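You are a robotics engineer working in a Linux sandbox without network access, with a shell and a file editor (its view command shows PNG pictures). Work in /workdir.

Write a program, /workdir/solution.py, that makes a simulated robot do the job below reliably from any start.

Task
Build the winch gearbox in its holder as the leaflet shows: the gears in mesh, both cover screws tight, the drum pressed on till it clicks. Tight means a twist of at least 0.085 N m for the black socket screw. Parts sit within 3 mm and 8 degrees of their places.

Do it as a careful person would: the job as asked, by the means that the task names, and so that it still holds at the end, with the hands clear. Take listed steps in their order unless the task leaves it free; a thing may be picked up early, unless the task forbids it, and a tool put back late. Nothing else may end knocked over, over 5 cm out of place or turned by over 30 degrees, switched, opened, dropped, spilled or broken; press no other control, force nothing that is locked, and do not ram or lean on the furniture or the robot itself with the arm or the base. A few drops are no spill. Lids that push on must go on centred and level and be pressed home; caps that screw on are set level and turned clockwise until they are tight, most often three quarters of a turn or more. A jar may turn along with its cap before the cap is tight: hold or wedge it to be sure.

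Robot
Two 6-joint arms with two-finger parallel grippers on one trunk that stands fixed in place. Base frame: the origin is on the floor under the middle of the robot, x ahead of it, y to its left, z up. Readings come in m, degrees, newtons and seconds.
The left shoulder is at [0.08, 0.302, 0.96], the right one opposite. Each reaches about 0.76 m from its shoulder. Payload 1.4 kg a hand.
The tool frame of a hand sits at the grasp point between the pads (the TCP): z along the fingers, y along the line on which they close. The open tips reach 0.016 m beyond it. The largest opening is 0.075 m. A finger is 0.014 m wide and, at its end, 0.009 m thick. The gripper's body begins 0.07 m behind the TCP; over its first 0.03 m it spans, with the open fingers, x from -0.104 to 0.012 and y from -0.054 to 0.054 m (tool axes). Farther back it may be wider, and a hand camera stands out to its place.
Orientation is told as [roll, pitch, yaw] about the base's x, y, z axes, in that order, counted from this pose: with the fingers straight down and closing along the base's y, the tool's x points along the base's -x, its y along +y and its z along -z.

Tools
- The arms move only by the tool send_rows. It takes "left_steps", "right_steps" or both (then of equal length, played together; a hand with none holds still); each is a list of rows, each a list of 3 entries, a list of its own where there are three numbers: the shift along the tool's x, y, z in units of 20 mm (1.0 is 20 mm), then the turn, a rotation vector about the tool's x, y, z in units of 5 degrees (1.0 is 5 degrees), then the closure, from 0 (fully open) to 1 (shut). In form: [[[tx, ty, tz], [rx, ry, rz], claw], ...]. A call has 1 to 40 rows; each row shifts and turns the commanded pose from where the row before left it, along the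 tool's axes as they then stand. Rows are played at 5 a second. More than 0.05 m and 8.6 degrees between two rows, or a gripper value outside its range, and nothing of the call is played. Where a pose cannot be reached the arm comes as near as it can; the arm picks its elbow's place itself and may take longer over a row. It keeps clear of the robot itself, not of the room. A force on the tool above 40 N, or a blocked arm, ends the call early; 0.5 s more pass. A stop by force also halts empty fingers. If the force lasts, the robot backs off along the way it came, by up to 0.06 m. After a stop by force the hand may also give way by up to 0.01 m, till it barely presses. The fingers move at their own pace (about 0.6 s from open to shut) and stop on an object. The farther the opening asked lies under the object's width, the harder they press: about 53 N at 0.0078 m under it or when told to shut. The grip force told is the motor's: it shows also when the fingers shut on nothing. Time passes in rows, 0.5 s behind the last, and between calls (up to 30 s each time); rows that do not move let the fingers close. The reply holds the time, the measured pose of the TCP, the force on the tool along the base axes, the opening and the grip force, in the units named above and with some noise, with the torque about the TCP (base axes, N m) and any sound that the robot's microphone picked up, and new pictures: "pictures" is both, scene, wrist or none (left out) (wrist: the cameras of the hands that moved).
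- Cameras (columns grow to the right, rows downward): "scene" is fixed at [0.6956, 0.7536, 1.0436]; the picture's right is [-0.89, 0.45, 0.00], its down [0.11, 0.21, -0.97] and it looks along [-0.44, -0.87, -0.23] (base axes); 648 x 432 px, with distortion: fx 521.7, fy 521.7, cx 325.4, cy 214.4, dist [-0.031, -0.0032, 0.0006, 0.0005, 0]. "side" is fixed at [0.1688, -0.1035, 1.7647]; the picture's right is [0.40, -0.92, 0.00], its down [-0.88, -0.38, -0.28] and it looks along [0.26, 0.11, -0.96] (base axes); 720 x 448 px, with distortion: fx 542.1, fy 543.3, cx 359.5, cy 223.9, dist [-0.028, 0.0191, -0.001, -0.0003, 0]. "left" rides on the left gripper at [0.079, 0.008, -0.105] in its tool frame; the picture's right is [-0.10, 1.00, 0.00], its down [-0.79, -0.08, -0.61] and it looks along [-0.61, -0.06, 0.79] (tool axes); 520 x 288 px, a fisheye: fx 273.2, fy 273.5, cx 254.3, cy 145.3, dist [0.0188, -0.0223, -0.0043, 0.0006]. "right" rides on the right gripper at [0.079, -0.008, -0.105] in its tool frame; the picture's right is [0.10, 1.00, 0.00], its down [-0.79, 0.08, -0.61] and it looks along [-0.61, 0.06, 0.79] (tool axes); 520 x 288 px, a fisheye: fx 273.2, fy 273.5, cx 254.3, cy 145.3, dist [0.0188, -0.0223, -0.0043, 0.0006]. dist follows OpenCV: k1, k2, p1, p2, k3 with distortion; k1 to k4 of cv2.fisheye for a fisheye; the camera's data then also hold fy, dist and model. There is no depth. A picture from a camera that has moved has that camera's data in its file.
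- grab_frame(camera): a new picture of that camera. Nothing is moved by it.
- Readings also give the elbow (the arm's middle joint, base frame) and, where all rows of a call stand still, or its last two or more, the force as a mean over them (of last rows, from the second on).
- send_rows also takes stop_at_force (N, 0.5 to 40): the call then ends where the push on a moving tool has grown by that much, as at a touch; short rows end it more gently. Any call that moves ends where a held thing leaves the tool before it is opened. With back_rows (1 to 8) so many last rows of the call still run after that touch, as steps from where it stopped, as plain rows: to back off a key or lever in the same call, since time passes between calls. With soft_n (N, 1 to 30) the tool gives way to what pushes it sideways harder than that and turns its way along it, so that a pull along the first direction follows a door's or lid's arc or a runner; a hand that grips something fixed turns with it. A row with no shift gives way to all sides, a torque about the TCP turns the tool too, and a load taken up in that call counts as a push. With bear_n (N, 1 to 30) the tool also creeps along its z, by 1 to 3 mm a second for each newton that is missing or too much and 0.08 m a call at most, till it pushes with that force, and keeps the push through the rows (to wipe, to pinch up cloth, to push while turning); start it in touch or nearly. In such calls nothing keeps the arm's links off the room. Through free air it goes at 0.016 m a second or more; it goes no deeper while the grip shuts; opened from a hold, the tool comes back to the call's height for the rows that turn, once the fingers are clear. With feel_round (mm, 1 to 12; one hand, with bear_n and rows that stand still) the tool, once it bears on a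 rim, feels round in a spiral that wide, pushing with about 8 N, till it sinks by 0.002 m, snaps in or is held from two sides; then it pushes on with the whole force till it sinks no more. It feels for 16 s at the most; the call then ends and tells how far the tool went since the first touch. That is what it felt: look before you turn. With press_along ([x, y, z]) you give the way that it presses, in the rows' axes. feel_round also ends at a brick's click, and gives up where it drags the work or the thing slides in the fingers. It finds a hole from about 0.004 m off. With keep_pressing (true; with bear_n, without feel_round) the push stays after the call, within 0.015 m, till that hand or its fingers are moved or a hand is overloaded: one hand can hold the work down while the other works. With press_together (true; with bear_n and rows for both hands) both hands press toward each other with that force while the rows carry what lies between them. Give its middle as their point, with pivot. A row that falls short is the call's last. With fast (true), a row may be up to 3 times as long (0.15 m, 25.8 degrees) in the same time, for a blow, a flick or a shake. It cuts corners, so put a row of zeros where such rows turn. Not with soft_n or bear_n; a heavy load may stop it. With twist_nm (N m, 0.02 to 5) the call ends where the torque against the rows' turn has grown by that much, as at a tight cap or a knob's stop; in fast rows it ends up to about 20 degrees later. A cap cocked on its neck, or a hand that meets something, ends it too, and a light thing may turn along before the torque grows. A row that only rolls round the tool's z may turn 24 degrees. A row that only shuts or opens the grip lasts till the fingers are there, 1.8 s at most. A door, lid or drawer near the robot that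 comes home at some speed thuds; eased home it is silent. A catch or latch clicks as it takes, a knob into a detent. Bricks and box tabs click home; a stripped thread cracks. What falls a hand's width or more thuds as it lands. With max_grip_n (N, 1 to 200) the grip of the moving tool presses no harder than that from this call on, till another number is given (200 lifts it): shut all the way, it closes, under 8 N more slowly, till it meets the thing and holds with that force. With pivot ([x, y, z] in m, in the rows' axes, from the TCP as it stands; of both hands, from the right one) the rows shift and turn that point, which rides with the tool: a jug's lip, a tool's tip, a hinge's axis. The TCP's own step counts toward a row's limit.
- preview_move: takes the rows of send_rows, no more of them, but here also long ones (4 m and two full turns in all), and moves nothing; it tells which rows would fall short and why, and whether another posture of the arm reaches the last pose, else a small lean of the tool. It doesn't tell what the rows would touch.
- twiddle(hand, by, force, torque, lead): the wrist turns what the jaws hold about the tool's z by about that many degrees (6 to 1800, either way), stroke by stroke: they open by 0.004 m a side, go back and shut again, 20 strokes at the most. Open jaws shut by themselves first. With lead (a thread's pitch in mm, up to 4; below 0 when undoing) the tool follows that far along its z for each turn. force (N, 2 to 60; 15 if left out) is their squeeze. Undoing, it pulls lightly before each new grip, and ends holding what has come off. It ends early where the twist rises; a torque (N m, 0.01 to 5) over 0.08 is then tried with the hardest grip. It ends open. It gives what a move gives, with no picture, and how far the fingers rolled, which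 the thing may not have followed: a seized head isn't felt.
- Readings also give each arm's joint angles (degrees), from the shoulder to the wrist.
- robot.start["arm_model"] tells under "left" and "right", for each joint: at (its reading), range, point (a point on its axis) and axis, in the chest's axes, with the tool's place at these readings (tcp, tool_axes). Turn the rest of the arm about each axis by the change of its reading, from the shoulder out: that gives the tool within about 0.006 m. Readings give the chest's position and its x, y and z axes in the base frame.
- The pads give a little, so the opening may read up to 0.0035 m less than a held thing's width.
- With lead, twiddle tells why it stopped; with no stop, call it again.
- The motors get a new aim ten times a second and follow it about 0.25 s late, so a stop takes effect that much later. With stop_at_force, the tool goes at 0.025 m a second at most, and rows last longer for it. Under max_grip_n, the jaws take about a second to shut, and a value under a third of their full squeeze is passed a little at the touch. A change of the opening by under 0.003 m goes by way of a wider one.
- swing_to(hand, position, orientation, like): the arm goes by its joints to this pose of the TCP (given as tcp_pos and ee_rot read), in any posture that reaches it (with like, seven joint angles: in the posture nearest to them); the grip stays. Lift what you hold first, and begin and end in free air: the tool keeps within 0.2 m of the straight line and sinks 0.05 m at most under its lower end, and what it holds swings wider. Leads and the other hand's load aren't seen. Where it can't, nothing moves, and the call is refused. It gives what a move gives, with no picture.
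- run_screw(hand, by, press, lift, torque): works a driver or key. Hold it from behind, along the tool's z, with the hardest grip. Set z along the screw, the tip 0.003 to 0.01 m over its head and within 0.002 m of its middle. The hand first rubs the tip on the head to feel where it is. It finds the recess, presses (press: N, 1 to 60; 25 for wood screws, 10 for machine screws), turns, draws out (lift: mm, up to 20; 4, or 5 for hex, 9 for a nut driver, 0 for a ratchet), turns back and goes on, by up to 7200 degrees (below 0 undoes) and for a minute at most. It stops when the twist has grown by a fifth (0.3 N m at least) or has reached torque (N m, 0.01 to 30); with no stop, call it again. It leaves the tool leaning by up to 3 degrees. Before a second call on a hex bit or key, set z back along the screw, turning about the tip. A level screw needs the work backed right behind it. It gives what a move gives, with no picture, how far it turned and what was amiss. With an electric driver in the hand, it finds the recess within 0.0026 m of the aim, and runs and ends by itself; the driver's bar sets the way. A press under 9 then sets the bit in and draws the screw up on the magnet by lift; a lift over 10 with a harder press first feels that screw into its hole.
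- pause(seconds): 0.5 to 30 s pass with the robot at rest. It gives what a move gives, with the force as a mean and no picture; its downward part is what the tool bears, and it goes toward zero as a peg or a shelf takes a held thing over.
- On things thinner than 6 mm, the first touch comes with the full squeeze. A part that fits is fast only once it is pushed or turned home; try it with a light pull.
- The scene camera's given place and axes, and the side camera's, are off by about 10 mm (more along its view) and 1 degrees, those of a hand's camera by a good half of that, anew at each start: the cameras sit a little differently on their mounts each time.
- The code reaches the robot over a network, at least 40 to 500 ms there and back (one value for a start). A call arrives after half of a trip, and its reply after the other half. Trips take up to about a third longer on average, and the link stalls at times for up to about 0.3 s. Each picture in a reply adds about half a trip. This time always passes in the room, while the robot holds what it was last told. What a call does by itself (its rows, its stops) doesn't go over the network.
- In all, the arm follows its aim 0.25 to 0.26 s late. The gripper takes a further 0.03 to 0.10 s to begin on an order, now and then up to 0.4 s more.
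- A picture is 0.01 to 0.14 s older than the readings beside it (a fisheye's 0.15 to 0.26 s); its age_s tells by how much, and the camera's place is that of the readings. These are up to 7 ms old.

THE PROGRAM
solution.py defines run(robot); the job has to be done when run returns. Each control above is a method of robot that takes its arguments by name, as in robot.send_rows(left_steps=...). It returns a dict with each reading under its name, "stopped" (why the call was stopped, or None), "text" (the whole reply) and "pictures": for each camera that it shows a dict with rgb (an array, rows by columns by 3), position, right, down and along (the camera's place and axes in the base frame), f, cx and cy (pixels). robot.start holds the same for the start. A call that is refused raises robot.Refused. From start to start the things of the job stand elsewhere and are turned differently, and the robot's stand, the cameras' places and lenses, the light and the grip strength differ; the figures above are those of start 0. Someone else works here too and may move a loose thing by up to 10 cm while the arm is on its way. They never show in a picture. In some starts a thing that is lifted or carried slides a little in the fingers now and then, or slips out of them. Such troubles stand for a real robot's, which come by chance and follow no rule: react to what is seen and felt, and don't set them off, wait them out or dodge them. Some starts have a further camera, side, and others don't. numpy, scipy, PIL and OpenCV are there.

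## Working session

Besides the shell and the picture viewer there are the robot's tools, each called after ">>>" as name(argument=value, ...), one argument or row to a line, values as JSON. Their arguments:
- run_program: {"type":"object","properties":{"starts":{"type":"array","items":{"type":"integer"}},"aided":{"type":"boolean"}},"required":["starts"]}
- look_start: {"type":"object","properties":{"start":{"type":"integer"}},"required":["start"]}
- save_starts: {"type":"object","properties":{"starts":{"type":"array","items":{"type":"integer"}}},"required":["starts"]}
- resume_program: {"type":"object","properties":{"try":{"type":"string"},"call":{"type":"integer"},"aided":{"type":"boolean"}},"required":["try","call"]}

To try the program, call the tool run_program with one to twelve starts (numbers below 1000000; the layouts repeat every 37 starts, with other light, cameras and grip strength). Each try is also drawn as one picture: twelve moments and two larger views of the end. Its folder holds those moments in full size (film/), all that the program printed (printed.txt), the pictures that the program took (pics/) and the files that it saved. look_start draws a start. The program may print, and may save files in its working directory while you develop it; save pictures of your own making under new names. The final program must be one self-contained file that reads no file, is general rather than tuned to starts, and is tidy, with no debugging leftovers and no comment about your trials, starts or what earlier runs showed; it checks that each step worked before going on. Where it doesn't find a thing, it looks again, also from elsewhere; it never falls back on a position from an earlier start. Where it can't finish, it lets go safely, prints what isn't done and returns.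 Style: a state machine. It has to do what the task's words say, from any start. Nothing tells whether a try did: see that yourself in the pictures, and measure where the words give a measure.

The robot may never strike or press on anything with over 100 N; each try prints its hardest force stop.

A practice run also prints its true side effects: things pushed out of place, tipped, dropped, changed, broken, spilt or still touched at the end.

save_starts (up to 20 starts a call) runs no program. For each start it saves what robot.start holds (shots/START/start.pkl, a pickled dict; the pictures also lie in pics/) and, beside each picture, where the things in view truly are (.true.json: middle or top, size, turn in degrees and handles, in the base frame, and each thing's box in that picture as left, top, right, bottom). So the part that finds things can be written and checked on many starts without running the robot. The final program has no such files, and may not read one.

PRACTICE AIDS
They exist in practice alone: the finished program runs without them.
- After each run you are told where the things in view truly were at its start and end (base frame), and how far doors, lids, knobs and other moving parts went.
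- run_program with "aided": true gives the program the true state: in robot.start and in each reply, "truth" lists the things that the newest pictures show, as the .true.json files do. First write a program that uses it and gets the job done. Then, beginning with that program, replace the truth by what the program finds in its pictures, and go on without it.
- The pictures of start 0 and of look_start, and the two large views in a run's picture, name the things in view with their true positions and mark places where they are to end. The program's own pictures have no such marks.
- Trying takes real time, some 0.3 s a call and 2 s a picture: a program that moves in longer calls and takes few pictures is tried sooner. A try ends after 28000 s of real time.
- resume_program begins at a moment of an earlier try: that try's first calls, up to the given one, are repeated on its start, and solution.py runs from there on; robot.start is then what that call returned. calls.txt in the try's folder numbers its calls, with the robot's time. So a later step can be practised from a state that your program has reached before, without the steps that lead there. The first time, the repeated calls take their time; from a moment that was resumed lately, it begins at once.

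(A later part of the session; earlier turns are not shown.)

```bash
cd /workdir && cat src/d_shapes.py src/b_shot.py
```

```text
# --------------------------------------------------------------------------
# The shapes of the parts, and fitting them to pictures
# --------------------------------------------------------------------------

CORNERS = np.array([[-1, -1], [-1, 1], [1, 1], [1, -1]])


def ring(radius, z, count=24, centre=(0.0, 0.0)):
    """Points and tangents on a level circle."""
    a = np.arange(count) * 2 * np.pi / count
    return (at(centre, z) + radius * np.c_[np.cos(a), np.sin(a), 0 * a], np.c_[-np.sin(a), np.cos(a), 0 * a])


def line(a, b, count=8):
    """Points and tangents on a straight edge, without its ends."""
    a, b = np.array(a, float), np.array(b, float)
    return a + (b - a) * np.linspace(0.1, 0.9, count)[:, None], np.tile(unit(b - a), (count, 1))


def box(half, low, high, centre=(0.0, 0.0)):
    """The corners of an upright box."""
    return np.array([at(centre + corner * half, z) for corner in CORNERS for z in (low, high)])


def joined(edges):
    return np.concatenate([e[0] for e in edges]), np.concatenate([e[1] for e in edges])


class Round:
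    """A part that is round about its upright axis, given in millimetres from its foot.

    steps are its cylinders (radius, bottom, top); teeth reach beyond those named in toothed.
    """

    def __init__(self, steps, bore=0.0, toothed=()):
        self.steps = np.array(steps, float) * MM
        self.bore = bore * MM
        self.outer = self.steps.copy()
        self.outer[list(toothed), 0] += 1.5 * MM
        self.smooth = np.delete(self.steps, list(toothed), 0)
        self.height = self.steps[-1, 2]
        self.radius = self.outer[:, 0].max()

    def outline(self, eye):
        """The edges seen from eye, all in the part's own frame."""
        edges = [ring(self.bore, self.height)] if self.bore else []
        for r, low, high in self.smooth:
            edges += [ring(r, z, 24 if r < 0.012 else 48) for z in (low, high)]
            for side in (-1, 1):
                a = np.arctan2(eye[1], eye[0]) + side * np.arccos(r / max(r, norm(eye[:2])))
                flank = r * np.array([np.cos(a), np.sin(a)])
                edges.append(line(at(flank, low), at(flank, high), 1 + int((high - low) / (1.2 * MM))))
        points, tangents = joined(edges)
        d = eye - points + 1e-9
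        seen = np.ones(len(points), bool)
        for r, low, high in self.steps:
            t0, t1 = np.sort([(z - points[:, 2]) / d[:, 2] for z in (low + 0.05 * MM, high - 0.05 * MM)], 0)
            t0 = np.maximum(t0, 0)
            t = np.clip(-(points * d)[:, :2].sum(1) / (norm(d[:, :2]) ** 2 + 1e-12), t0, t1)
            seen &= (t1 <= t0) | (norm((points + t[:, None] * d)[:, :2]) > r - 0.05 * MM)
        return points[seen], tangents[seen]

    def solids(self):
        """Points on each of its cylinders."""
        return [np.r_[ring(r, low)[0], ring(r, high)[0]] for r, low, high in self.outer]

    def skin(self):
        return np.concatenate(self.solids() + [np.zeros((1, 3))])


# The case, in a frame on the table under its middle; its length runs along y.
CASE_HALF = np.array([27, 66]) * MM
FLOOR, POST_TOP = 16 * MM, 42 * MM
POST_HALF, POST_SPAN = 14 * MM, np.array([51, 65]) * MM
IN, MID, OUT = 38 * MM, 8 * MM, -22 * MM
SHAFT_TOPS = {IN: 50.5 * MM, MID: 50.5 * MM, OUT: 65.5 * MM}
SCREW_HOLES = (58 * MM, -58 * MM)
CASE_SOLIDS = [box(CASE_HALF, 4 * MM, FLOOR)] + [
    box((POST_HALF, np.ptp(POST_SPAN) / 2), FLOOR, POST_TOP, (0, s * POST_SPAN.mean())) for s in (-1, 1)]
HOLDER = [box(np.array(half) * MM, 0, top * MM, np.array(centre) * side * MM) for side in (-1, 1)
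          for half, top, centre in (((3, 72), 12, (29, 0)), ((32, 3), 12, (0, 69)), ((32, 7), 6, (0, 78)))]
HOLDER_HALF = np.array([37, 87]) * MM

# The block with the shafts and the key, and the cover's rest, in frames of the same kind.
BLOCK_HALF, BLOCK_TOP, HOLE_FLOOR = np.array([26, 104]) * MM, 24 * MM, 8 * MM
BLOCK_HOLES, KEY_HOLE = np.array([85, 51, 17, -17, -51]) * MM, -85 * MM
BLOCK = box(BLOCK_HALF, 0, BLOCK_TOP)
KEY_STEM = box((5 * MM, 5 * MM), 0, 80 * MM, (0, KEY_HOLE))
KEY_HANDLE = box((34 * MM, 8 * MM), 78 * MM, 94 * MM, (0, KEY_HOLE))
REST_TOP = 10 * MM
REST_BARS = [box((32 * MM, 5 * MM), 0, REST_TOP, (0, y)) for y in (-43 * MM, 43 * MM)]

# The robot's own trunk, in the base frame.
TRUNK = box((0.073, 0.46), TABLE, 0.868, (0.073, 0))


def trunk_mask(shot):
    front, _, top = TRUNK.max(0)
    rows, columns = shot.hidden.shape
    pixels = np.dstack(np.meshgrid(np.arange(2, columns, 4), np.arange(2, rows, 4)))
    ahead = shot.on_level(pixels, min(top, shot.pose.p[2] - MM))[..., 0]
    return cv2.resize(ahead, (columns, rows)) < front + 0.016


class Cover:
    """The clear plate, in a frame under its middle with the case's axes."""
    height = 6 * MM
    radius = norm(CASE_HALF)

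    def outline(self, eye):
        edges = [ring(3.3 * MM, self.height, 12, (0, y)) for y in (IN, MID, OUT) + SCREW_HOLES]
        for a, b in zip(CORNERS * CASE_HALF, np.roll(CORNERS, 1, 0) * CASE_HALF):
            facing = (eye[:2] - a) @ (a + b) > 0
            edges.append(line(at(a, self.height * (not facing)), at(b, self.height * (not facing)),
                              int(norm(a - b) / (2.5 * MM))))
        return joined(edges)

    def solids(self):
        return [box(CASE_HALF, 0, self.height)]

    def skin(self):
        return np.array([at(CASE_HALF * (x, y), 0) for x in np.linspace(-1, 1, 5) for y in np.linspace(-1, 1, 11)])


SHAPES = {
    'bush': Round([(5.7, 0, 8), (8.4, 8, 13.5)], bore=3.1),
    'short shaft': Round([(3, 0, 43)]),
    'long shaft': Round([(3, 0, 58)]),
    'spacer': Round([(5.5, 0, 9)], bore=3.2),
    'orange gear': Round([(22.5, 0, 9), (7.5, 9, 18)], bore=3.1, toothed=(0, 1)),
    'pinion': Round([(7.5, 0, 9), (5.4, 9, 18)], bore=3.0, toothed=(0,)),
    'blue gear': Round([(22.5, 0, 9)], bore=3.1, toothed=(0,)),
    'cover': Cover(),
    'screw': Round([(2.8, 0, 10), (4.8, 10, 16)]),
    'drum': Round([(15, 0, 2), (8.5, 2, 20), (15, 20, 22)]),
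}
SHAFTS = ('short shaft', 'long shaft')
REVERSIBLE = SHAFTS + ('spacer',)

# The angles from upright at which each part can come to rest on a level face.
LEANS = {kind: (0,) for kind in SHAPES} | {
    'bush': (0, 71, 180), 'short shaft': (0, 90), 'long shaft': (0, 90), 'spacer': (0, 90),
    'pinion': (0, 90, 180), 'screw': (0, 75, 180), 'drum': (0, 90)}
# Beyond this lean, the top-heavy ones may fall over when they are let go.
TIPPING = {'bush': 25, 'screw': 10, 'short shaft': 3, 'long shaft': 3}


def case_outline(eye):
    w = CASE_HALF[0]
    edges = [ring(6 * MM, FLOOR, centre=(0, y)) for y in (IN, MID, OUT)]
    edges += [ring(2.75 * MM, POST_TOP, 16, (0, y)) for y in SCREW_HOLES]
    for s in (-1, 1):
        edges.append(line([s * w, -0.05, FLOOR], [s * w, 0.05, FLOOR], 30))
        for y in POST_SPAN * s:
            edges.append(line([-POST_HALF, y, POST_TOP], [POST_HALF, y, POST_TOP], 12))
        for x in (-POST_HALF, POST_HALF):
            edges.append(line([x, s * POST_SPAN[0], POST_TOP], [x, s * POST_SPAN[1], POST_TOP]))
    return joined(edges)


def block_outline(eye):
    corners = [at(corner * BLOCK_HALF, BLOCK_TOP) for corner in CORNERS]
    edges = [line(a, b, int(norm(a - b) / (4 * MM))) for a, b in zip(corners, np.roll(corners, 1, 0))]
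    return joined(edges + [ring(3.3 * MM, BLOCK_TOP, 12, (0, y)) for y in BLOCK_HOLES])


def above(shape, level):
    """The outline of a shape without what lies under a level of its own frame."""
    def outline(eye):
        points, tangents = shape.outline(eye)
        return points[points[:, 2] >= level], tangents[points[:, 2] >= level]
    return outline


def freedom(turns=(0, 0, 0), shifts=(0, 0, 0), axes=np.eye(3)):
    """Covariance of a pose that may be off by these degrees and millimetres along the axes."""
    B = np.kron(np.eye(2), axes)
    return B @ np.diag(np.square(np.r_[np.radians(turns), np.array(shifts) * MM] + 1e-6)) @ B.T


def align(shot, outline, pose, covariance, search=0):
    """The pose that lays an outline on the picture's edges, and the share of it found there.

    With search, the best of the shifts up to that many sigmas is taken as the start.
    """
    def edges_at(pose):
        points, tangents = outline(pose.inv() @ shot.pose.p)
        points = pose @ points
        uv, normals = shot.across(points, tangents @ pose.R.T)
        seen = shot.shows(uv)
        points, uv, normals = points[seen], uv[seen], normals[seen]
        slope = np.array([((shot.project(points + d * 1e-5) - uv) * normals).sum(1) for d in np.eye(3)]).T / 1e-5
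        return uv, normals, np.c_[cross(points - pose.p, slope), slope]

    prior, stiffness = pose, np.linalg.inv(covariance)
    uv, normals, J = edges_at(pose)
    if len(uv) < 12:
        return pose, 0.0
    if search:
        pose = pose.shifted(best_shift(shot, pose, outline, covariance[3:, 3:] * search ** 2))
    for reach in (3, 2, 1.5, 1.5):
        uv, normals, J = edges_at(pose)
        if len(uv) < 12:
            return pose, 0.0
        offset, contrast = shot.edges(uv, normals, reach)
        weight = 4 * np.clip(contrast / 12, 0, 1) ** 2 / (1 + (offset * 3 / reach) ** 2) ** 2
        H = (J.T * weight) @ J + stiffness
        pose = pose.nudged(np.linalg.solve(H, J.T @ (weight * offset) - stiffness @ pose.minus(prior)))
    return pose, float(np.mean((abs(offset) < 0.7) * np.clip(contrast / 10, 0, 1)))


def best_shift(shot, pose, outline, spread):
    """The shift within the ellipsoid spread at which the outline meets the most contrast."""
    points, tangents = outline(pose.inv() @ shot.pose.p)
    points = pose @ points
    normals = shot.across(points, tangents @ pose.R.T)[1]
    sizes, axes = np.linalg.eigh(spread)
    pixel = norm(pose.p - shot.pose.p) / shot.focal[0]
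    counts = np.minimum(np.ceil(np.sqrt(sizes[1:]) / pixel / 1.2), 14).astype(int)
    grid = np.stack(np.meshgrid(*(np.linspace(-1, 1, 2 * n + 1) for n in counts)), -1).reshape(-1, 2)
    grid = grid[norm(grid) <= 1]
    shifts = (grid * np.sqrt(sizes[1:])) @ axes[:, 1:].T
    uv = shot.project(points + shifts[:, None])
    contrast = norm(sample(shot.rgb, uv + normals) - sample(shot.rgb, uv - normals))
    merit = (np.sqrt(np.minimum(contrast, 60)) * shot.shows(uv)).mean(1)
    return shifts[np.argmax(merit * (1 - 0.1 * norm(grid) ** 2))]
# --------------------------------------------------------------------------
# Pictures
# --------------------------------------------------------------------------

def sample(image, uv):
    return cv2.remap(image, uv[..., 0].astype(np.float32), uv[..., 1].astype(np.float32),
                     cv2.INTER_CUBIC, borderMode=cv2.BORDER_REPLICATE)


def disc(radius):
    return cv2.getStructuringElement(cv2.MORPH_ELLIPSE, (2 * radius + 1,) * 2)


def grown(mask, radius):
    change = cv2.dilate if radius > 0 else cv2.erode
    return change(mask.astype(np.uint8), disc(abs(radius))) > 0


def camera_pose(picture):
    u, _, v = np.linalg.svd(np.array([picture['right'], picture['down'], picture['along']]).T)
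    return Pose(picture['position'], u @ v)


class Shot:
    """A picture of a hand camera, with its fisheye lens and its place."""

    def __init__(self, picture, pose):
        self.rgb = picture['rgb'].astype(np.float32)
        self.focal = np.array([picture['f'], picture.get('fy', picture['f'])])
        self.centre = np.array([picture['cx'], picture['cy']])
        self.dist = np.array(picture['dist'], float)
        self.pose = pose
        self.tool = None
        self.located = False
        self.hidden = np.zeros(self.rgb.shape[:2], bool)
        self.mat_colour = np.array([62.0, 104.0, 92.0])

    def labels(self):
        mat = mat_mask(self.rgb) & ~self.hidden
        if mat.sum() > 3000:
            self.mat_colour = np.median(self.rgb[mat], 0)
        return colour_labels(self.rgb, self.mat_colour)

    def coloured(self, names, crop=np.s_[:]):
        return np.array([name in names for name in COLOURS])[self.labels[crop]] & ~self.hidden[crop]

    def bend(self, theta):
        k, t = self.dist, theta * theta
        return 1 + t * (k[0] + t * (k[1] + t * (k[2] + t * k[3])))

    def project(self, points):
        local = (np.asarray(points) - self.pose.p) @ self.pose.R
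        r = norm(local[..., :2]) + 1e-12
        theta = np.minimum(np.arctan2(r, local[..., 2]), 1.4)
        return local[..., :2] * (theta * self.bend(theta) / r)[..., None] * self.focal + self.centre

    def rays(self, uv):
        """Directions in the camera's own axes."""
        m = (np.asarray(uv, float) - self.centre) / self.focal
        theta = r = norm(m) + 1e-12
        for _ in range(6):
            theta = r / self.bend(theta)
        return np.concatenate([m * (np.sin(theta) / r)[..., None], np.cos(theta)[..., None]], -1)

    def on_level(self, uv, z):
        d = self.rays(uv) @ self.pose.R.T
        return self.pose.p + d * ((z - self.pose.p[2]) / np.minimum(d[..., 2], -0.02))[..., None]

    def shows(self, uv, margin=3):
        """Which pixels lie in the picture and not behind the gripper."""
        h, w = self.hidden.shape
        u, v = np.rint(uv[..., 0]).astype(int), np.rint(uv[..., 1]).astype(int)
        inside = (u >= margin) & (u < w - margin) & (v >= margin) & (v < h - margin)
        return inside & ~self.hidden[np.clip(v, 0, h - 1), np.clip(u, 0, w - 1)]

    def paint(self, solids):
        """Mask of convex solids, each given by points on it."""
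        mask = np.zeros(self.hidden.shape, np.uint8)
        for points in solids:
            hull = cv2.convexHull(np.rint(self.project(points) * 8).astype(np.int32))
            cv2.fillConvexPoly(mask, hull, 1, shift=3)
        return mask > 0

    def across(self, points, tangents):
        """Pixels of points on edges, and the directions across those edges."""
        uv = self.project(points)
        along = unit(self.project(points + tangents * 1e-4) - uv)
        return uv, np.c_[along[:, 1], -along[:, 0]]

    def edges(self, uv, normals, reach, image=None, sign=0):
        """Offset along each normal to the clearest edge within reach, and its contrast."""
        image = self.rgb if image is None else image
        t = np.arange(-reach - 1, reach + 1.01, 0.5)
        line = uv[:, None] + normals[:, None] * t[None, :, None]
        aside = np.c_[-normals[:, 1], normals[:, 0]][:, None]
        strip = sum(sample(image, line + aside * a) for a in (-0.8, 0, 0.8)) / 3
        step = (strip[:, 2:] - strip[:, :-2]).reshape(len(uv), len(t) - 2, -1)
        size = norm(step) * (step.sum(2) * np.reshape(sign, (-1, 1)) >= 0)
        i = np.argmax(size[:, 1:-1] * np.exp(-(t[2:-2] / reach) ** 2 / 2), 1) + 1
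        a, b, c = (size[np.arange(len(i)), i + k] for k in (-1, 0, 1))
        peak = np.clip((a - c) / np.minimum(a - 2 * b + c, -1e-6), -1, 1) / 4
        return t[1:-1][i] + peak, b * (b >= a) * (b >= c)


def mat_mask(rgb):
    r, g, b = cv2.split(cv2.GaussianBlur(rgb, (0, 0), 1.0) + 2)
    return (g > 1.15 * r) & (g > 0.93 * b) & (g > 30) & (b > 0.55 * g)


# Colours relative to the mat's: log of red over green, log of blue over green, log of the
# brightness; then how much each of these varies.
COLOURS = {
    'mat': (0.03, 0.00, 0.00, 0.08, 0.04, 0.35),
    'table': (0.62, -0.14, 0.40, 0.07, 0.06, 0.35),
    'beech': (0.69, -0.31, 0.25, 0.06, 0.08, 0.45),
    'glass': (0.26, 0.12, 0.12, 0.07, 0.035, 0.20),
    'white': (0.46, 0.07, 0.55, 0.07, 0.05, 0.50),
    'grey': (0.46, 0.17, -0.25, 0.07, 0.06, 0.25),
    'black': (0.30, 0.12, -1.30, 0.25, 0.15, 0.42),
    'bronze': (0.75, -0.70, -0.10, 0.13, 0.28, 0.60),
    'orange': (1.07, -0.60, 0.00, 0.12, 0.25, 0.50),
    'red': (1.45, 0.07, -0.10, 0.20, 0.10, 0.50),
    'blue': (0.05, 0.80, 0.00, 0.14, 0.15, 0.50),
    'purple': (0.69, 0.66, 0.30, 0.10, 0.17, 0.45),
    'dusk': (0.60, 0.55, -1.10, 0.10, 0.20, 0.35),
}


def colour_labels(rgb, mat_colour):
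    """For each pixel, the number of the likeliest of COLOURS."""
    r, g, b = cv2.split(np.log((cv2.GaussianBlur(rgb, (0, 0), 0.7) + 3) / np.float32(mat_colour + 3)))
    features = (r - g, b - g, (r + g + b) / 3)
    costs = [sum(((f - c[k]) / c[k + 3]) ** 2 + 2 * np.log(c[k + 3]) for k, f in enumerate(features))
             for c in COLOURS.values()]
    return np.argmin(costs, 0).astype(np.uint8)


def grid_points(shot):
    """Pixels on the mat's lines, and the directions across those lines."""
    on_mat = grown(mat_mask(shot.rgb) & ~shot.hidden, -3)
    on_mat[:3] = on_mat[-3:] = on_mat[:, :3] = on_mat[:, -3:] = False
    light = cv2.GaussianBlur(np.log(shot.rgb @ np.float32([0.4, 0.4, 0.2]) + 8), (0, 0), 1.1)
    gx, gy, xx, yy, xy = (cv2.Sobel(light, cv2.CV_32F, a, b) / (8 if a + b == 1 else 4)
                          for a, b in ((1, 0), (0, 1), (2, 0), (0, 2), (1, 1)))
    half = np.hypot((xx - yy) / 2, xy)
    sharp, flat = (xx + yy) / 2 - half, (xx + yy) / 2 + half
    angle = np.arctan2(-2 * xy, yy - xx) / 2
    t = -(gx * np.cos(angle) + gy * np.sin(angle)) / np.minimum(sharp, -1e-6)
    du, dv = t * np.cos(angle), t * np.sin(angle)
    ridge = on_mat & (sharp < -0.006) & (abs(du) < 0.55) & (abs(dv) < 0.55) & (abs(flat) < -0.6 * sharp)
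    weight = np.where(on_mat & (sharp < 0), sharp * sharp, 0)
    c, s = (cv2.GaussianBlur(weight * f(2 * angle), (0, 0), 1.8)[ridge] for f in (np.cos, np.sin))
    v, u = np.nonzero(ridge)
    angle = np.arctan2(s, c) / 2
    return np.c_[u + du[ridge], v + dv[ridge]], np.c_[np.cos(angle), np.sin(angle)]


def locate_on_grid(shot, sigma):
    """The camera's pose that puts the mat's lines on multiples of GRID, and its covariance.

    sigma is how far off shot.pose may be (three radians, three metres). The fit starts on a
    patch and grows from there. None if the lines do not agree on a pose.
    """
    uv, normals = grid_points(shot)
    prior = shot.pose
    spots = shot.on_level(uv, MAT)
    run = unit(shot.on_level(uv + normals[:, ::-1] * [-1, 1], MAT) - spots)
    keep = (norm(spots - prior.p) < 0.4) & (unit(spots - prior.p)[:, 2] < -0.3) & (abs(run).max(1) > 0.93)
    if keep.sum() < 120:
        return None
    uv, normals, spots, run = uv[keep], normals[keep], spots[keep], run[keep]
    rays, axis = shot.rays(uv), (abs(run[:, 0]) > abs(run[:, 1])).astype(int)
    rows = np.arange(len(uv))
    pixel = abs((shot.on_level(uv + normals, MAT) - spots)[rows, axis]) + 1e-5
    stiffness = np.diag(1 / np.square(sigma))

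    seeds = spots[::max(1, len(spots) // 60)]
    patches = norm(spots[None] - seeds[:, None]) < 0.035
    waves = np.array([(patches & (axis == k)) @ np.exp(2j * np.pi * spots[:, k] / GRID) for k in (0, 1)])
    merit = abs(waves).min(0)
    best = None
    for _ in range(5):
        seed = np.argmax(merit)
        merit[norm(seeds - seeds[seed]) < 0.04] *= 0.3
        pose = prior.shifted(at(-np.angle(waves[:, seed]) * GRID / 2 / np.pi, 0))
        away = norm(spots - seeds[seed])
        for radius in (35, 35, 45, 55, 70, 85, 100, 130, 170, 220, 500, 999, 999, 999, 999):
            d = rays @ pose.R.T
            arm = d * ((MAT - pose.p[2]) / d[:, 2])[:, None]
            miss = wrap((pose.p + arm)[rows, axis], GRID) / pixel
            slope = np.eye(3)[axis] - np.outer(d[rows, axis] / d[:, 2], UP)
            J = np.c_[cross(arm, slope), slope] / pixel[:, None]
            scale = 0.7 if radius == 999 else np.maximum(2 * MM / pixel, 0.7)
            weight = (away < radius * MM) / (1 + (miss / scale) ** 2) ** 2
            H = (J.T * weight) @ J + stiffness
            pose = pose.nudged(-np.linalg.solve(H, J.T @ (weight * miss) + stiffness @ pose.minus(prior)))
        share = np.mean(abs(miss) < 0.7)
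        if best is None or share > best[0]:
            best = share, pose, np.linalg.inv(H)
        if share > 0.8:
            break
    share, pose, covariance = best
    if share < 0.6:
        return None
    return pose.shifted(at(-np.round((pose.p - prior.p) / GRID) * GRID, 0)), covariance


# --------------------------------------------------------------------------
# The gripper's shape, in the tool frame
# --------------------------------------------------------------------------

OPENING = 0.075
TIP = 12.5 * MM                     # how far the fingertips reach beyond the TCP
BACK = 7 * MM                       # the fingers' face toward the camera
FINGER_Z = np.array([12.5, 4.5, -3.5, -11.5, -19.5, -33.5, -48.5, -59, -72]) * MM
FINGER_THICK = np.array([2.06, 3.47, 4.92, 6.23, 9.05, 15.0, 21.2, 26, 27]) * MM
FINGER_FRONT = np.array([[7, -0.7, 12.5], [-3.5, -0.66, 12.5], [-13.85, -0.48, 2.5], [-22.5, -0.12, -7.5],
                         [-31.4, 0.54, -17.5], [-40.8, 1.2, -27.5], [-68, 2, -47], [-104, 3, -57],
                         [-104, 3, -72]]) * MM


def finger_outline(width):
    """Points and tangents on the outline of both open fingers, as their camera sees it."""
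    def outer(z):
        return np.c_[np.full(len(z), BACK), np.interp(-z, -FINGER_Z, FINGER_THICK), z]

    def front(s):
        return np.array([np.interp(s, range(len(FINGER_FRONT)), c) for c in FINGER_FRONT.T]).T

    z, s = np.linspace(11, -48, 30) * MM, np.linspace(0.2, 5, 25)
    points = np.r_[outer(z), front(s), [[BACK, 0.7 * MM, TIP]] * 3] + [0, width / 2, 0]
    tangents = unit(np.r_[outer(z - MM) - outer(z + MM), front(s - 0.05) - front(s + 0.05), [[0, 1, 0]] * 3])
    return np.r_[points, points * [1, -1, 1]], np.r_[tangents, -tangents * [1, -1, 1]]


def finger_sections(width):
    """The four corners of each finger at each height of FINGER_Z."""
    front = np.interp(-FINGER_Z, -FINGER_FRONT[1:, 2], FINGER_FRONT[1:, 0])
    one = np.array([[[x, width / 2 + y, z] for x in (BACK, f) for y in (-0.6 * MM, t)]
                    for z, t, f in zip(FINGER_Z, FINGER_THICK, front)])
    return one, one * [1, -1, 1]


def gripper_mask(shot, tool, width):
    solids = [tool @ finger[k:k + 2].reshape(-1, 3)
              for finger in finger_sections(width) for k in range(len(FINGER_Z) - 1)]
    solids += [tool @ np.array([[x, y + dy, z] for x in (0.012, -0.104) for dy in (0, 0.02)
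                                for z in (-0.064, -0.09)]) for y in np.arange(-0.07, 0.06, 0.02)]
    return grown(shot.paint(solids), 2)


def camera_on_tool(pictures, nominal, width):
    """Where the camera truly sits on the tool, from the fingers' outline in its pictures."""
    points, tangents = finger_outline(width)
    shots = [Shot(picture, nominal) for picture in pictures]
    view = shots[0]
    light = np.mean([cv2.GaussianBlur(np.log(s.rgb.max(2) + 10), (0, 0), 2) for s in shots], 0)

    def contrast(shift):
        view.pose = nominal.shifted(shift)
        uv, normals = view.across(points, tangents)
        outside, inside = sample(light, np.stack([uv + 3 * normals, uv - 3 * normals]))
        return np.clip(outside - inside, -0.4, 0.4).sum()

    steps = np.arange(-12, 13) * 2 * MM
    shifts = np.stack(np.meshgrid(steps, steps[4:-4], steps), -1).reshape(-1, 3)
    pose = nominal.shifted(max(shifts[norm(shifts) < 0.028], key=contrast))
    stiffness = np.diag(1 / np.square([0.007] * 3 + [0.008] * 3))
    for reach in (6, 4, 3, 2, 2, 2):
        view.pose = pose
        uv, normals = view.across(points, tangents)
        J = np.zeros((len(uv), 6))
        for k in range(6):
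            view.pose = pose.nudged(np.eye(6)[k] * 1e-5)
            J[:, k] = ((view.project(points) - uv) * normals).sum(1) / 1e-5
        H, g = stiffness.copy(), -stiffness @ pose.minus(nominal)
        for shot in shots:
            offset, strength = shot.edges(uv, normals, reach, sign=1)
            weight = np.clip(strength / 20, 0, 1) ** 2 / (1 + (offset * 4 / reach) ** 2) * 8 / len(shots)
            H += (J.T * weight) @ J
            g += J.T @ (weight * offset)
        pose = pose.nudged(np.linalg.solve(H, g))
    return pose
```

```bash
cd /workdir && cat src/g_plan.py
```

```text
# --------------------------------------------------------------------------
# How to take a part, where to put it, and the way there
# --------------------------------------------------------------------------

# A step of the leaflet: the work, the part, its place along the case, and the heights over the
# table at which its foot enters and at which it is seated. Both screws have to be in their
# threads before one of them clamps the cover.
Step = collections.namedtuple('Step', 'work kind place entry seat')
LEAFLET = [Step(work, kind, place, entry * MM, seat * MM) for work, kind, place, entry, seat in (
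    *(('fit', 'bush', place, 16, 8) for place in (IN, OUT, MID)),
    *(('fit', 'short shaft', place, 21.5, 7.5) for place in (IN, MID)),
    ('fit', 'long shaft', OUT, 21.5, 7.5),
    ('fit', 'spacer', OUT, 65.5, 21.5),
    ('fit', 'orange gear', MID, 50.5, 21.5),
    ('fit', 'pinion', IN, 50.5, 21.5),
    ('fit', 'blue gear', OUT, 65.5, 30.5),
    ('fit', 'cover', 0, 65.5, 42),
    *(('fit', 'screw', place, 48, 42) for place in SCREW_HOLES),
    ('start', 'screw', SCREW_HOLES[1], 48, 42),
    *(('tighten', 'screw', place, 48, 42) for place in SCREW_HOLES),
    ('fit', 'drum', OUT, 65.5, 52))]

# How far over a part's foot the fingertips end, its width there, and the least and the most
# that the fingers may lean when it is fitted.
Grip = collections.namedtuple('Grip', 'height width least most')
GRIPS = {kind: Grip(height * MM, width * MM, *leans) for kind, height, width, *leans in (
    ('bush', 7.7, 17, -15, 15), ('short shaft', 31, 6, -50, 50), ('long shaft', 46, 6, -50, 50),
    ('spacer', 2, 11, -4, 15), ('orange gear', 10.5, 18, -4, 15), ('pinion', 10.5, 11, -4, 15),
    ('blue gear', 2, 48, -4, 15), ('cover', 1, 54, -4, 15), ('screw', 10.7, 10, -15, 25), ('drum', 8, 30, -8, 15))}
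# The same for parts on their side or head, with the fingertips a little under that point of the axis.
LYING_GRIPS = {kind: Grip(height * MM, width * MM, -lean, lean) for kind, height, width, lean in (
    ('bush', 6.7, 17, 0), ('short shaft', 35, 6, 50), ('long shaft', 50, 6, 50), ('spacer', 1.5, 11, 0),
    ('pinion', 1.5, 18, 0), ('screw', 11.5, 10, 35), ('drum', 17, 30, 0))}
ON_SHAFT = ('spacer', 'orange gear', 'pinion', 'blue gear', 'cover', 'drum')
STEADY_TILT = 8                     # at about this lean, a load from below does not bend the wrist
TILTS = (STEADY_TILT, 12, 15, 20, 25, 30, 40, 47, 50), (4, 0, -4, -8, -14)
TRUNK_SHADE = 0.165                 # short of this x, the trunk is in a hand camera's view
EASY = 10 * MM                      # the reach to spare at poses that need not be exact
LET_GO = 7 * MM                     # how much wider than a part the fingers open to leave it
ROUND_HEAD = 20 * MM                # the opening with which they go round a screw's head


def lying(thing):
    return thing.lean > 45 and thing.kind in LYING_GRIPS


def grip_of(thing):
    return (LYING_GRIPS if lying(thing) else GRIPS)[thing.kind]


def grip_point(thing):
    """Where a part is gripped, in its own frame. The cover is held by the hole that meets its shaft first."""
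    return at((0, (OUT + 5 * MM) * (thing.kind == 'cover')), grip_of(thing).height)


def may_lean(thing, tilt):
    return grip_of(thing).least - 1 < tilt < grip_of(thing).most + 1


def grasp_of(thing, yaw, tilt, roll=0.0, shallow=False):
    """The tool's pose for gripping a thing, with the heading counted from the thing's own."""
    grip, slope = grip_of(thing), np.sin(np.radians(abs(roll)))
    point = thing.pose @ grip_point(thing)
    if lying(thing):
        point[2] = max(point[2] - (2 if shallow else 4.5) * MM, thing.underside + 0.3 * MM)
    else:
        point[2] = max(point[2], TABLE + 1.2 * MM + (grip.width / 2 + 14 * MM) * slope,
                       shallow * (thing.underside + thing.shape.height - 4.5 * MM))
    return tips_at(point, attitude(thing.pose.yaw + yaw, tilt, roll))


def between_pads(thing, tool):
    """The pose in the tool frame that a part takes once the pads have squeezed it."""
    held, point = tool.inv() @ thing.pose, grip_point(thing)
    R = held.R
    for k in (2, 1) if thing.kind == 'cover' else (2,):
        R = turn(cross(R[:, k], unit(R[:, k] * [1, 0, 1]))) @ R
    return Pose((held @ point) * [1, 0, 1] - R @ point, R)


def swivel(arm, pose):
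    """The tool's heading, counted from the direction in which the arm reaches out."""
    out = pose.p - arm_base(arm.hand)
    return wrap(pose.yaw - np.degrees(np.arctan2(out[1], out[0])))


def clear_view(arm, relief, pose, points):
    """To which of the points the camera has a clear line with the tool at this pose."""
    eye = pose @ arm.mount.p
    return relief.seen(eye, points) & (eye[0] > TRUNK_SHADE)


def rate(arm, relief, pose, widths, rise, sight):
    """How good a pose is by reach, room and the view of the points sight; -inf if impossible."""
    if abs(swivel(arm, pose)) > 125 or posture(arm.hand, pose)[2] < -0.025:
        return -np.inf
    if any(norm(pose.p - other.p) < 0.015 and angle_between(pose.R, other.R) < 20 for other in arm.barred):
        return -np.inf
    spare = arm.spare(pose, rise)
    room = relief.room(pose, *widths) if spare > 3 * MM else 0
    if not room:
        return -np.inf
    view = clear_view(arm, relief, pose.shifted(UP * rise / 2), sight).mean()
    across = max(0, -SIDE[arm.hand] * pose.p[1])
    return (min(spare / 0.03, 1) - (min(spare - 0.016, 0) / 0.008) ** 2 + min(np.log(room), 1.8) + 2 * view
            - (swivel(arm, pose) / 110) ** 2 / 2 - 5 * across)


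class Plan:
    """Which arm takes a thing and how, and the pose in which the thing is to be left."""

    def __init__(self, arm, thing, angles, opening):
        self.arm, self.thing, self.angles, self.opening = arm, thing, angles, opening
        self.width = grip_of(thing).width
        self.merit = self.goal = self.step = None
        self.blind = False          # whether the hand won't see the thing well as it takes it

    def grasp(self):
        return grasp_of(self.thing, *self.angles)

    def held(self):
        return between_pads(self.thing, self.grasp())

    def stretched(self):
        """Whether the arm is so nearly straight at the grasp that it is unsteady."""
        grasp = self.grasp()
        return self.arm.spare(grasp.shifted(0.022 * unit(at(grasp.p - arm_base(self.arm.hand), 0)))) < 0


def best(plans):
    return max((plan for plan in plans if plan and plan.merit > -np.inf), key=lambda plan: plan.merit, default=None)


def rim_of(thing):
    """Points around a thing where it is gripped."""
    return ring(grip_of(thing).width / 2, 0, 8)[0] + thing.pose @ np.maximum(grip_point(thing), (-1, -1, 3 * MM))


def sides_of(thing):
    """The headings, counted from its own, from which a thing has to be taken; only None if any will do."""
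    return (-90, 90) if thing.kind == 'cover' else (0, 180) if 8 < thing.lean < 172 else (None,)


def plan_grasp(arm, thing, relief, side, tilt, roll=0, askew=False, shallow=False):
    """The best way for this arm to take the thing from this side with this lean of the fingers, or None."""
    width, sight = grip_of(thing).width, rim_of(thing)
    if side is None:
        ways = [(yaw, 0) for yaw in range(-180, 180, 6 if askew else 12)]
    else:
        skews = (0,) if not askew else range(-25, 26, 5) if thing.kind == 'cover' else range(-45, 46, 15)
        ways = [(side + skew, abs(skew)) for skew in skews]
    for spread in (14 * MM, 8 * MM, 4 * MM)[:2 if thing.upright else 3]:
        plans = []
        for yaw, skew in ways:
            across = (width + 14 * MM * np.sin(np.radians(skew))) / np.cos(np.radians(skew))
            plan = Plan(arm, thing, (yaw, tilt, roll, shallow), min(across + spread, OPENING))
            grasp = plan.grasp()
            steady = grasp.R @ attitude(0, STEADY_TILT)[2]
            slant = np.degrees(np.arccos(np.clip(steady @ thing.pose.R[:, 2], -1, 1)))
            plan.merit = (rate(arm, relief, grasp, (width, plan.opening), 0.02, sight)
                          - 0.04 * (slant + skew + 2 * abs(roll)) - shallow + 50 * spread)
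            plans.append(plan)
        plan = best(plans)
        if plan:
            plan.blind = not thing.upright or clear_view(arm, relief, plan.grasp().shifted(UP * 0.01), sight).mean() < 0.7
            return plan
    return None


def slide(arm, pose):
    """How far the joints let the hand slide outward at this pose, for each length that it is held back from sinking."""
    points, axes, _ = posture(arm.hand, pose)
    shoulder, wrist = (-cross(axes[k], pose.p - points[k])[2] for k in (1, 3))
    return 2.1 + 14 * wrist - 4 * shoulder


def plan_goal(plan, held, goals, rise, relief):
    """The merit and the pose of the best of these goals for a part that is held so."""
    arm, widths = plan.arm, (plan.width, plan.width + LET_GO)
    sight = ring(5 * MM, min(rise, 0.01), 8)[0] + goals[0].p
    goals = [goal for goal in goals if abs(swivel(arm, goal @ held.inv())) < 88] or goals
    return max(((rate(arm, relief, goal @ held.inv(), widths, rise, sight), goal) for goal in goals),
               key=lambda rated: rated[0])


def plan_fitting(arms, bench, thing, step, daring=False):
    """The best way to take a thing straight to its seat, or None. A daring one has little room or reach to spare."""
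    around = bench.relief([thing])
    within = bench.relief([thing] + bench.at_place(step.place))
    seats = [bench.case @ Pose([0, step.place, step.seat + 0.7 * MM], spin(yaw))
             for yaw in range(0, 360, 360 if thing.kind == 'cover' else 12)]
    if daring:
        around, within = around.daring(), within.daring()
    plans = []
    for arm, side, tilts in itertools.product(arms, sides_of(thing), TILTS):
        for tilt in (tilt for tilt in tilts if may_lean(thing, tilt - thing.lean)):
            plan = plan_grasp(arm, thing, around, side, tilt)
            if plan and (daring or not plan.stretched()) and may_lean(thing, (seats[0] @ plan.held().inv()).tilt):
                merit, plan.goal = plan_goal(plan, plan.held(), seats, step.entry - step.seat + 0.015, within)
                if thing.kind in ON_SHAFT + ('bush',):
                    merit -= 1.5 * abs(slide(arm, plan.goal @ plan.held().inv())) ** 1.5
                plan.merit, plan.step = plan.merit + merit, step
                if plan.merit > -np.inf and any(p.arm is arm and p.merit > plan.merit for p in plans):
                    break
                plans.append(plan)
    return best(plans)


def free_spots(bench, thing, relief):
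    """Some places on the mat with room for the thing and the fingers, the handiest first."""
    taken = (relief.layers[1][::2, ::2] > 0) | ~bench.mat
    free = cv2.distanceTransform(np.uint8(~taken), cv2.DIST_L2, 5)[::4, ::4] * CELL
    spots = CELLS[::4, ::4] + UP * TABLE
    need = min(thing.shape.radius, CASE_HALF[0]) + 0.012
    out = np.min([norm(spots[..., :2] - arm_base(hand)[:2]) for hand in HANDS], 0)
    handy = 0.4 if thing.upright else 0.5
    cost = 3 * abs(out - handy) + norm(spots - thing.pose.p) - 6 * np.minimum(free, need + 0.035)
    kept = []
    for spot in spots[free > need][np.argsort(cost[free > need])]:
        if len(kept) < 14 and all(norm(spot - other) > 0.03 for other in kept):
            kept.append(spot)
    return kept


def leaving(plan, held):
    """The pose over the origin in which to let go of a part, so that it rests as upright as it can."""
    width = plan.width + LET_GO

    def rated(R):
        part = Thing(plan.thing.kind, Pose([0, 0, 0], R)).on_level(0)
        drop = max(0, (headroom(width) - (part.pose @ held.inv() @ gripper_skin(width))[:, 2]).max() + 0.2 * MM)
        rest = part.rested().lean
        return rest + abs(part.lean - rest) + 3 * drop / MM, part.pose.shifted(UP * drop)

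    turns = [np.eye(3)] + [attitude(0, tilt) @ held.R for tilt in range(-50 if plan.thing.kind in SHAFTS else -28, 46)]
    return min(map(rated, turns), key=lambda option: option[0])[1]


def stands_up(thing, pose):
    return Thing(thing.kind, pose).rested().upright


def places_aside(plan, held, bench, relief):
    """Poses on free places of the mat in which to leave a part that is held so.

    One that stays on its side is turned with its foot away from the arm.
    """
    left, skin = leaving(plan, held), plan.thing.shape.skin()
    for spot in free_spots(bench, plan.thing, relief):
        goals = [Pose(spot + left.p, spin(yaw) @ left.R) for yaw in range(-180, 180, 15)]
        goals = [goal for goal in goals if relief.lift(goal @ skin) < 0.5 * MM
                 and (goal.R[2, 2] > 0.7 or goal.R[:2, 2] @ (spot - arm_base(plan.arm.hand))[:2] < 0.02)]
        if goals:
            merit, goal = plan_goal(plan, held, goals, 0.02, relief)
            if merit > -np.inf:
                yield goal


def plans_aside(arms, bench, thing):
    """Ways to set a thing down on a free place of the mat, with a few places for each of a few grasps."""
    relief = bench.relief([thing])
    straight = [(tilt,) for tilt in sum(TILTS, (-21,))]
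    askew = list(itertools.product((-20, -10, 20, 30, 40, 45, 50), (-10, -5, 0, 5, 10), [True]))
    shallow = [(tilt, 0, True, True) for tilt, in straight]
    for around, ways in ((relief, straight), (relief, askew), (relief.daring(), askew + shallow)):
        plans = filter(None, (plan_grasp(arm, thing, around, side, *way)
                              for arm in arms for side in sides_of(thing) for way in ways))
        tried = []
        for plan in sorted(plans, key=lambda plan: (not stands_up(thing, leaving(plan, plan.held())), -plan.merit)):
            grasp = plan.grasp()
            if len(tried) < 4 and all(arm is not plan.arm or angle_between(R, grasp.R) > 25 for arm, R in tried):
                tried.append((plan.arm, grasp.R))
                for plan.goal in itertools.islice(places_aside(plan, plan.held(), bench, relief), 6):
                    yield copy.copy(plan)


def plan_staging(arms, bench, thing, step):
    """A way to set a thing down where it can be taken up for its step; failing that, where it can be stood up."""
    def fits(bench, there):
        return plan_fitting(arms, bench, there, step)

    def rises(bench, there):
        return any(stands_up(there, plan.goal) for plan in itertools.islice(plans_aside(arms, bench, there), 1))

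    plans = []
    for suits in (fits,) if thing.upright else (fits, rises):
        for plan in plans[:] or itertools.islice(plans_aside(arms, bench, thing), 24):
            plans.append(plan)
            there = Thing(thing.kind, plan.goal).rested()
            if suits(bench.with_moved(thing, there), there):
                return plan
    return next((plan for plan in plans if not thing.upright and norm(plan.goal.p - thing.pose.p) > 0.05), None)


def plan_step(arms, bench, step):
    """The next thing to do for a step of the leaflet, or None."""
    things = bench.of_kind(step.kind)
    things = [thing for thing in things if covers(bench.case, HOLDER_HALF, thing.middle)] or things
    for rider in bench.loose if step.kind == 'cover' else ():
        if rider.underside > things[0].underside + MM and covers(things[0].pose, CASE_HALF + 8 * MM, rider.middle):
            return next(plans_aside(arms, bench, rider), None)
    reversible = [thing for thing in things if thing.kind in REVERSIBLE and not thing.upright]
    for planner in (plan_fitting, plan_staging, functools.partial(plan_fitting, daring=True)):
        for choice in (things, reversible):
            plan = best(planner(arms, bench, thing, step) for thing in choice)
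            if plan:
                return plan
            for thing in reversible:
                thing.reverse()
    return None


def framed(arm, pose, points, side=1.1):
    """Which of the points are in the camera's picture, and not behind the open fingers."""
    x, y, z = ((pose @ arm.mount).inv() @ points).T
    return (abs(x) < side * z) & (-0.42 * z < y) & (y < np.where(abs(x) < 0.12 * z, 0.25, -0.08) * z)


def viewpoints(arm, bench, relief, point):
    """Free poses from which the camera looks at a point, each after its merit. The mat's grid has to show as well."""
    ahead, grid = -swivel(arm, Pose(point)), CELLS[::10, ::10][bench.mat[::10, ::10]] + UP * MAT
    for yaw, tilt in itertools.product(range(-100, 101, 20), (0, -15, 20)):
        R = attitude(ahead + yaw, tilt)
        line_of_sight = R @ arm.mount.R @ unit(np.array([0, -0.22, 1]))
        for away in (0.18, 0.21, 0.25):
            place = point - line_of_sight * away - R @ arm.mount.p
            pose = within_reach(arm, Pose(np.maximum(place, (PORCH, -1, 0)), R), 2 * EASY)
            if framed(arm, pose, point, 0.6) and arm.spare(pose) > 0 and relief.lift(pose @ gripper_skin(OPENING)) < -0.012:
                squares = (framed(arm, pose, grid) & (norm(grid - pose.p) < 0.25)).sum()
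                yield (min(squares / 25, 1.5) - 8 * norm(pose @ arm.mount.p - point) - (yaw / 110) ** 2 / 2
                       - 0.01 * abs(tilt) - 5 * max(0, -SIDE[arm.hand] * pose.p[1])), pose
                break


def plan_views(arms, bench, thing):
    """An arm, and two poses from which it has the thing in clear view from different sides."""
    relief, options = bench.relief([thing]), []
    for arm in arms:
        views = [(merit + 3 * clear_view(arm, relief, pose, rim_of(thing)).mean(), pose)
                 for merit, pose in viewpoints(arm, bench, relief, thing.middle)]
        options += [(a[0] + b[0] + min(abs(wrap(a[1].yaw - b[1].yaw)), 80) / 50, arm, [a[1], b[1]])
                    for a, b in itertools.combinations(views, 2)]
    if not options:
        raise Trouble(f'there is no view of the {thing.kind}')
    return max(options, key=lambda option: option[0])[1:]


def plan_search(arm, bench, relief, point):
    """Poses that show the table around a point, each one most of what those before have not."""
    spots = CELLS[::4, ::4][bench.table[::4, ::4] & (norm(CELLS[::4, ::4] - at(point, 0)) < 0.16)]
    spots[:, 2] = relief.under(spots, 1) + 3 * MM
    odds = 1 / (1 + (norm((spots - point)[:, :2]) / 0.03) ** 3)
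    views = [(merit, pose, (framed(arm, pose, spots) & clear_view(arm, relief, pose, spots))
              * np.minimum(1, (0.2 / norm(spots - pose @ arm.mount.p)) ** 2))
             for corner in CORNERS for merit, pose in viewpoints(arm, bench, relief, at(point[:2] + 0.03 * corner, TABLE))]
    while views:
        _, pose, shown = views.pop(np.argmax([shown @ odds / (odds.sum() + 1e-9) + 0.08 * merit for merit, _, shown in views]))
        odds *= 1 - 0.8 * shown
        yield pose


def within_reach(arm, pose, margin=4 * MM):
    """The pose, drawn toward the middle of the arm's range till it has this much to spare."""
    base = arm_base(arm.hand)
    middle = at(base + 0.33 * unit(unit(at(pose.p - base, 0)) + [0.5, 0, 0]), min(pose.p[2] + 0.02, TABLE + 0.14))
    for _ in range(12):
        lack = margin - arm.spare(pose)
        if lack < 0:
            break
        pose = pose.shifted(unit(middle - pose.p) * min(lack + 2 * MM, 0.03))
    return pose


def between(arm, start, goal):
    """Poses on the line from start to goal, between which the wrist turns the way that it can."""
    turns = swivel(arm, start), swivel(arm, goal)
    leans = np.array([[start.tilt, start.roll], [goal.tilt, goal.roll]])
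    count = 2 + int(max(norm(goal.p - start.p) / 0.035, norm(leans[1] - leans[0]) / 6,
                        (abs(turns[1] - turns[0]) + abs(wrap(goal.yaw - turns[1] - start.yaw + turns[0]))) / 9))
    for share in np.linspace(0, 1, count):
        point = start.p + (goal.p - start.p) * share
        yaw = turns[0] + (turns[1] - turns[0]) * share - swivel(arm, Pose(point))
        yield Pose(point, attitude(yaw, *(leans[0] + (leans[1] - leans[0]) * share)))


def way_over(arm, start, goal, relief, skin, margin):
    """Poses on a level way from over start to over goal, on which the skin clears everything.

    Close to the trunk the hand does not turn: it goes straight out from there, and straight in.
    """
    porches = [pose.shifted([max(0, PORCH - pose.p[0]) * (pose.p[2] < TRUNK[:, 2].max()), 0, 0]) for pose in (start, goal)]
    course = [start, *between(arm, *porches), goal]
    level = TABLE
    for _ in range(3):
        poses = [within_reach(arm, Pose(at(pose.p, max(pose.p[2], level)), pose.R), margin) for pose in course]
        lacks = [relief.lift(pose @ skin) + 0.012 for pose in poses]
        if max(lacks) < MM:
            break
        level = max(max(level, pose.p[2]) + lack for pose, lack in zip(poses, lacks) if lack > 0)
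    return poses


def way_up(arm, pose, level):
    """Poses from this one up to a level, as straight as the arm's reach allows, in growing steps."""
    poses, step = [pose], 4 * MM
    while (height := pose.p[2] + step) < level:
        pose = Pose(at(poses[-1].p, height), pose.R)
        poses.append(within_reach(arm, pose))
        step = min(1.3 * step, 0.018)
    return poses


def head_grasp(point, yaw, gap=2.5 * MM):
    """The tool's pose for turning a screw at this point by its head, with the fingertips so far over the cover."""
    return Pose(at(point, TABLE + POST_TOP + Cover.height + gap + HEEL[2]), attitude(yaw, 0))


def plan_turning(arms, bench, screw):
    """The arm, and the headings from and to which its upright fingers can turn a screw clockwise."""
    relief, widths = bench.relief([screw]), (GRIPS['screw'].width, ROUND_HEAD + 2 * MM)
    point = head_grasp(screw.pose.p, 0).p
    yaws, options = np.arange(-130, 131, 10), []
    for arm in arms:
        ahead = -swivel(arm, Pose(point))
        merits = np.array([rate(arm, relief, head_grasp(point, ahead + yaw), widths, 0.02, point[None]) for yaw in yaws])
        options += [(merits[k:k + count].min() + 0.5 * count, arm, ahead + yaws[k + count - 1], ahead + yaws[k])
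                    for count in range(4, 14) for k in range(len(yaws) - count + 1)]
    merit, *plan = max(options, key=lambda option: option[0])
    if merit == -np.inf:
        raise Trouble('there is no room to turn the screw')
    return plan


class Hunt:
    """Where a hole may lie around its measured place, given where a part did not go in."""
    SPOTS = np.stack(np.meshgrid(*[np.arange(-16, 17) * 0.25 * MM] * 2, [0], indexing='ij'), -1)[:, :, 0]
    CAPTURE = 0.9 * MM

    def __init__(self, yaw, doubt):
        """The pads centre a part from the sides, so there is more doubt along the heading yaw."""
        local = self.SPOTS @ spin(yaw) / doubt
        self.odds = np.exp(-norm(local / (1, 0.7, 1)) ** 2 / 2) + 0.08 * np.exp(-norm(local / (2.5, 1.5, 1)) ** 2 / 2)

    def missed(self, offset):
        self.odds *= 1 - 0.85 * np.exp(-(norm(self.SPOTS - at(offset, 0)) / self.CAPTURE) ** 4)

    def chances(self):
        return cv2.GaussianBlur(self.odds, (0, 0), 2.4).ravel()

    def best(self):
        return self.SPOTS.reshape(-1, 3)[self.chances().argmax()]

    def promising(self, offset):
        away, chances = norm(self.SPOTS - at(offset, 0)).ravel(), self.chances()
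        return away.min() < MM and chances[away.argmin()] > 0.45 * chances.max()
```

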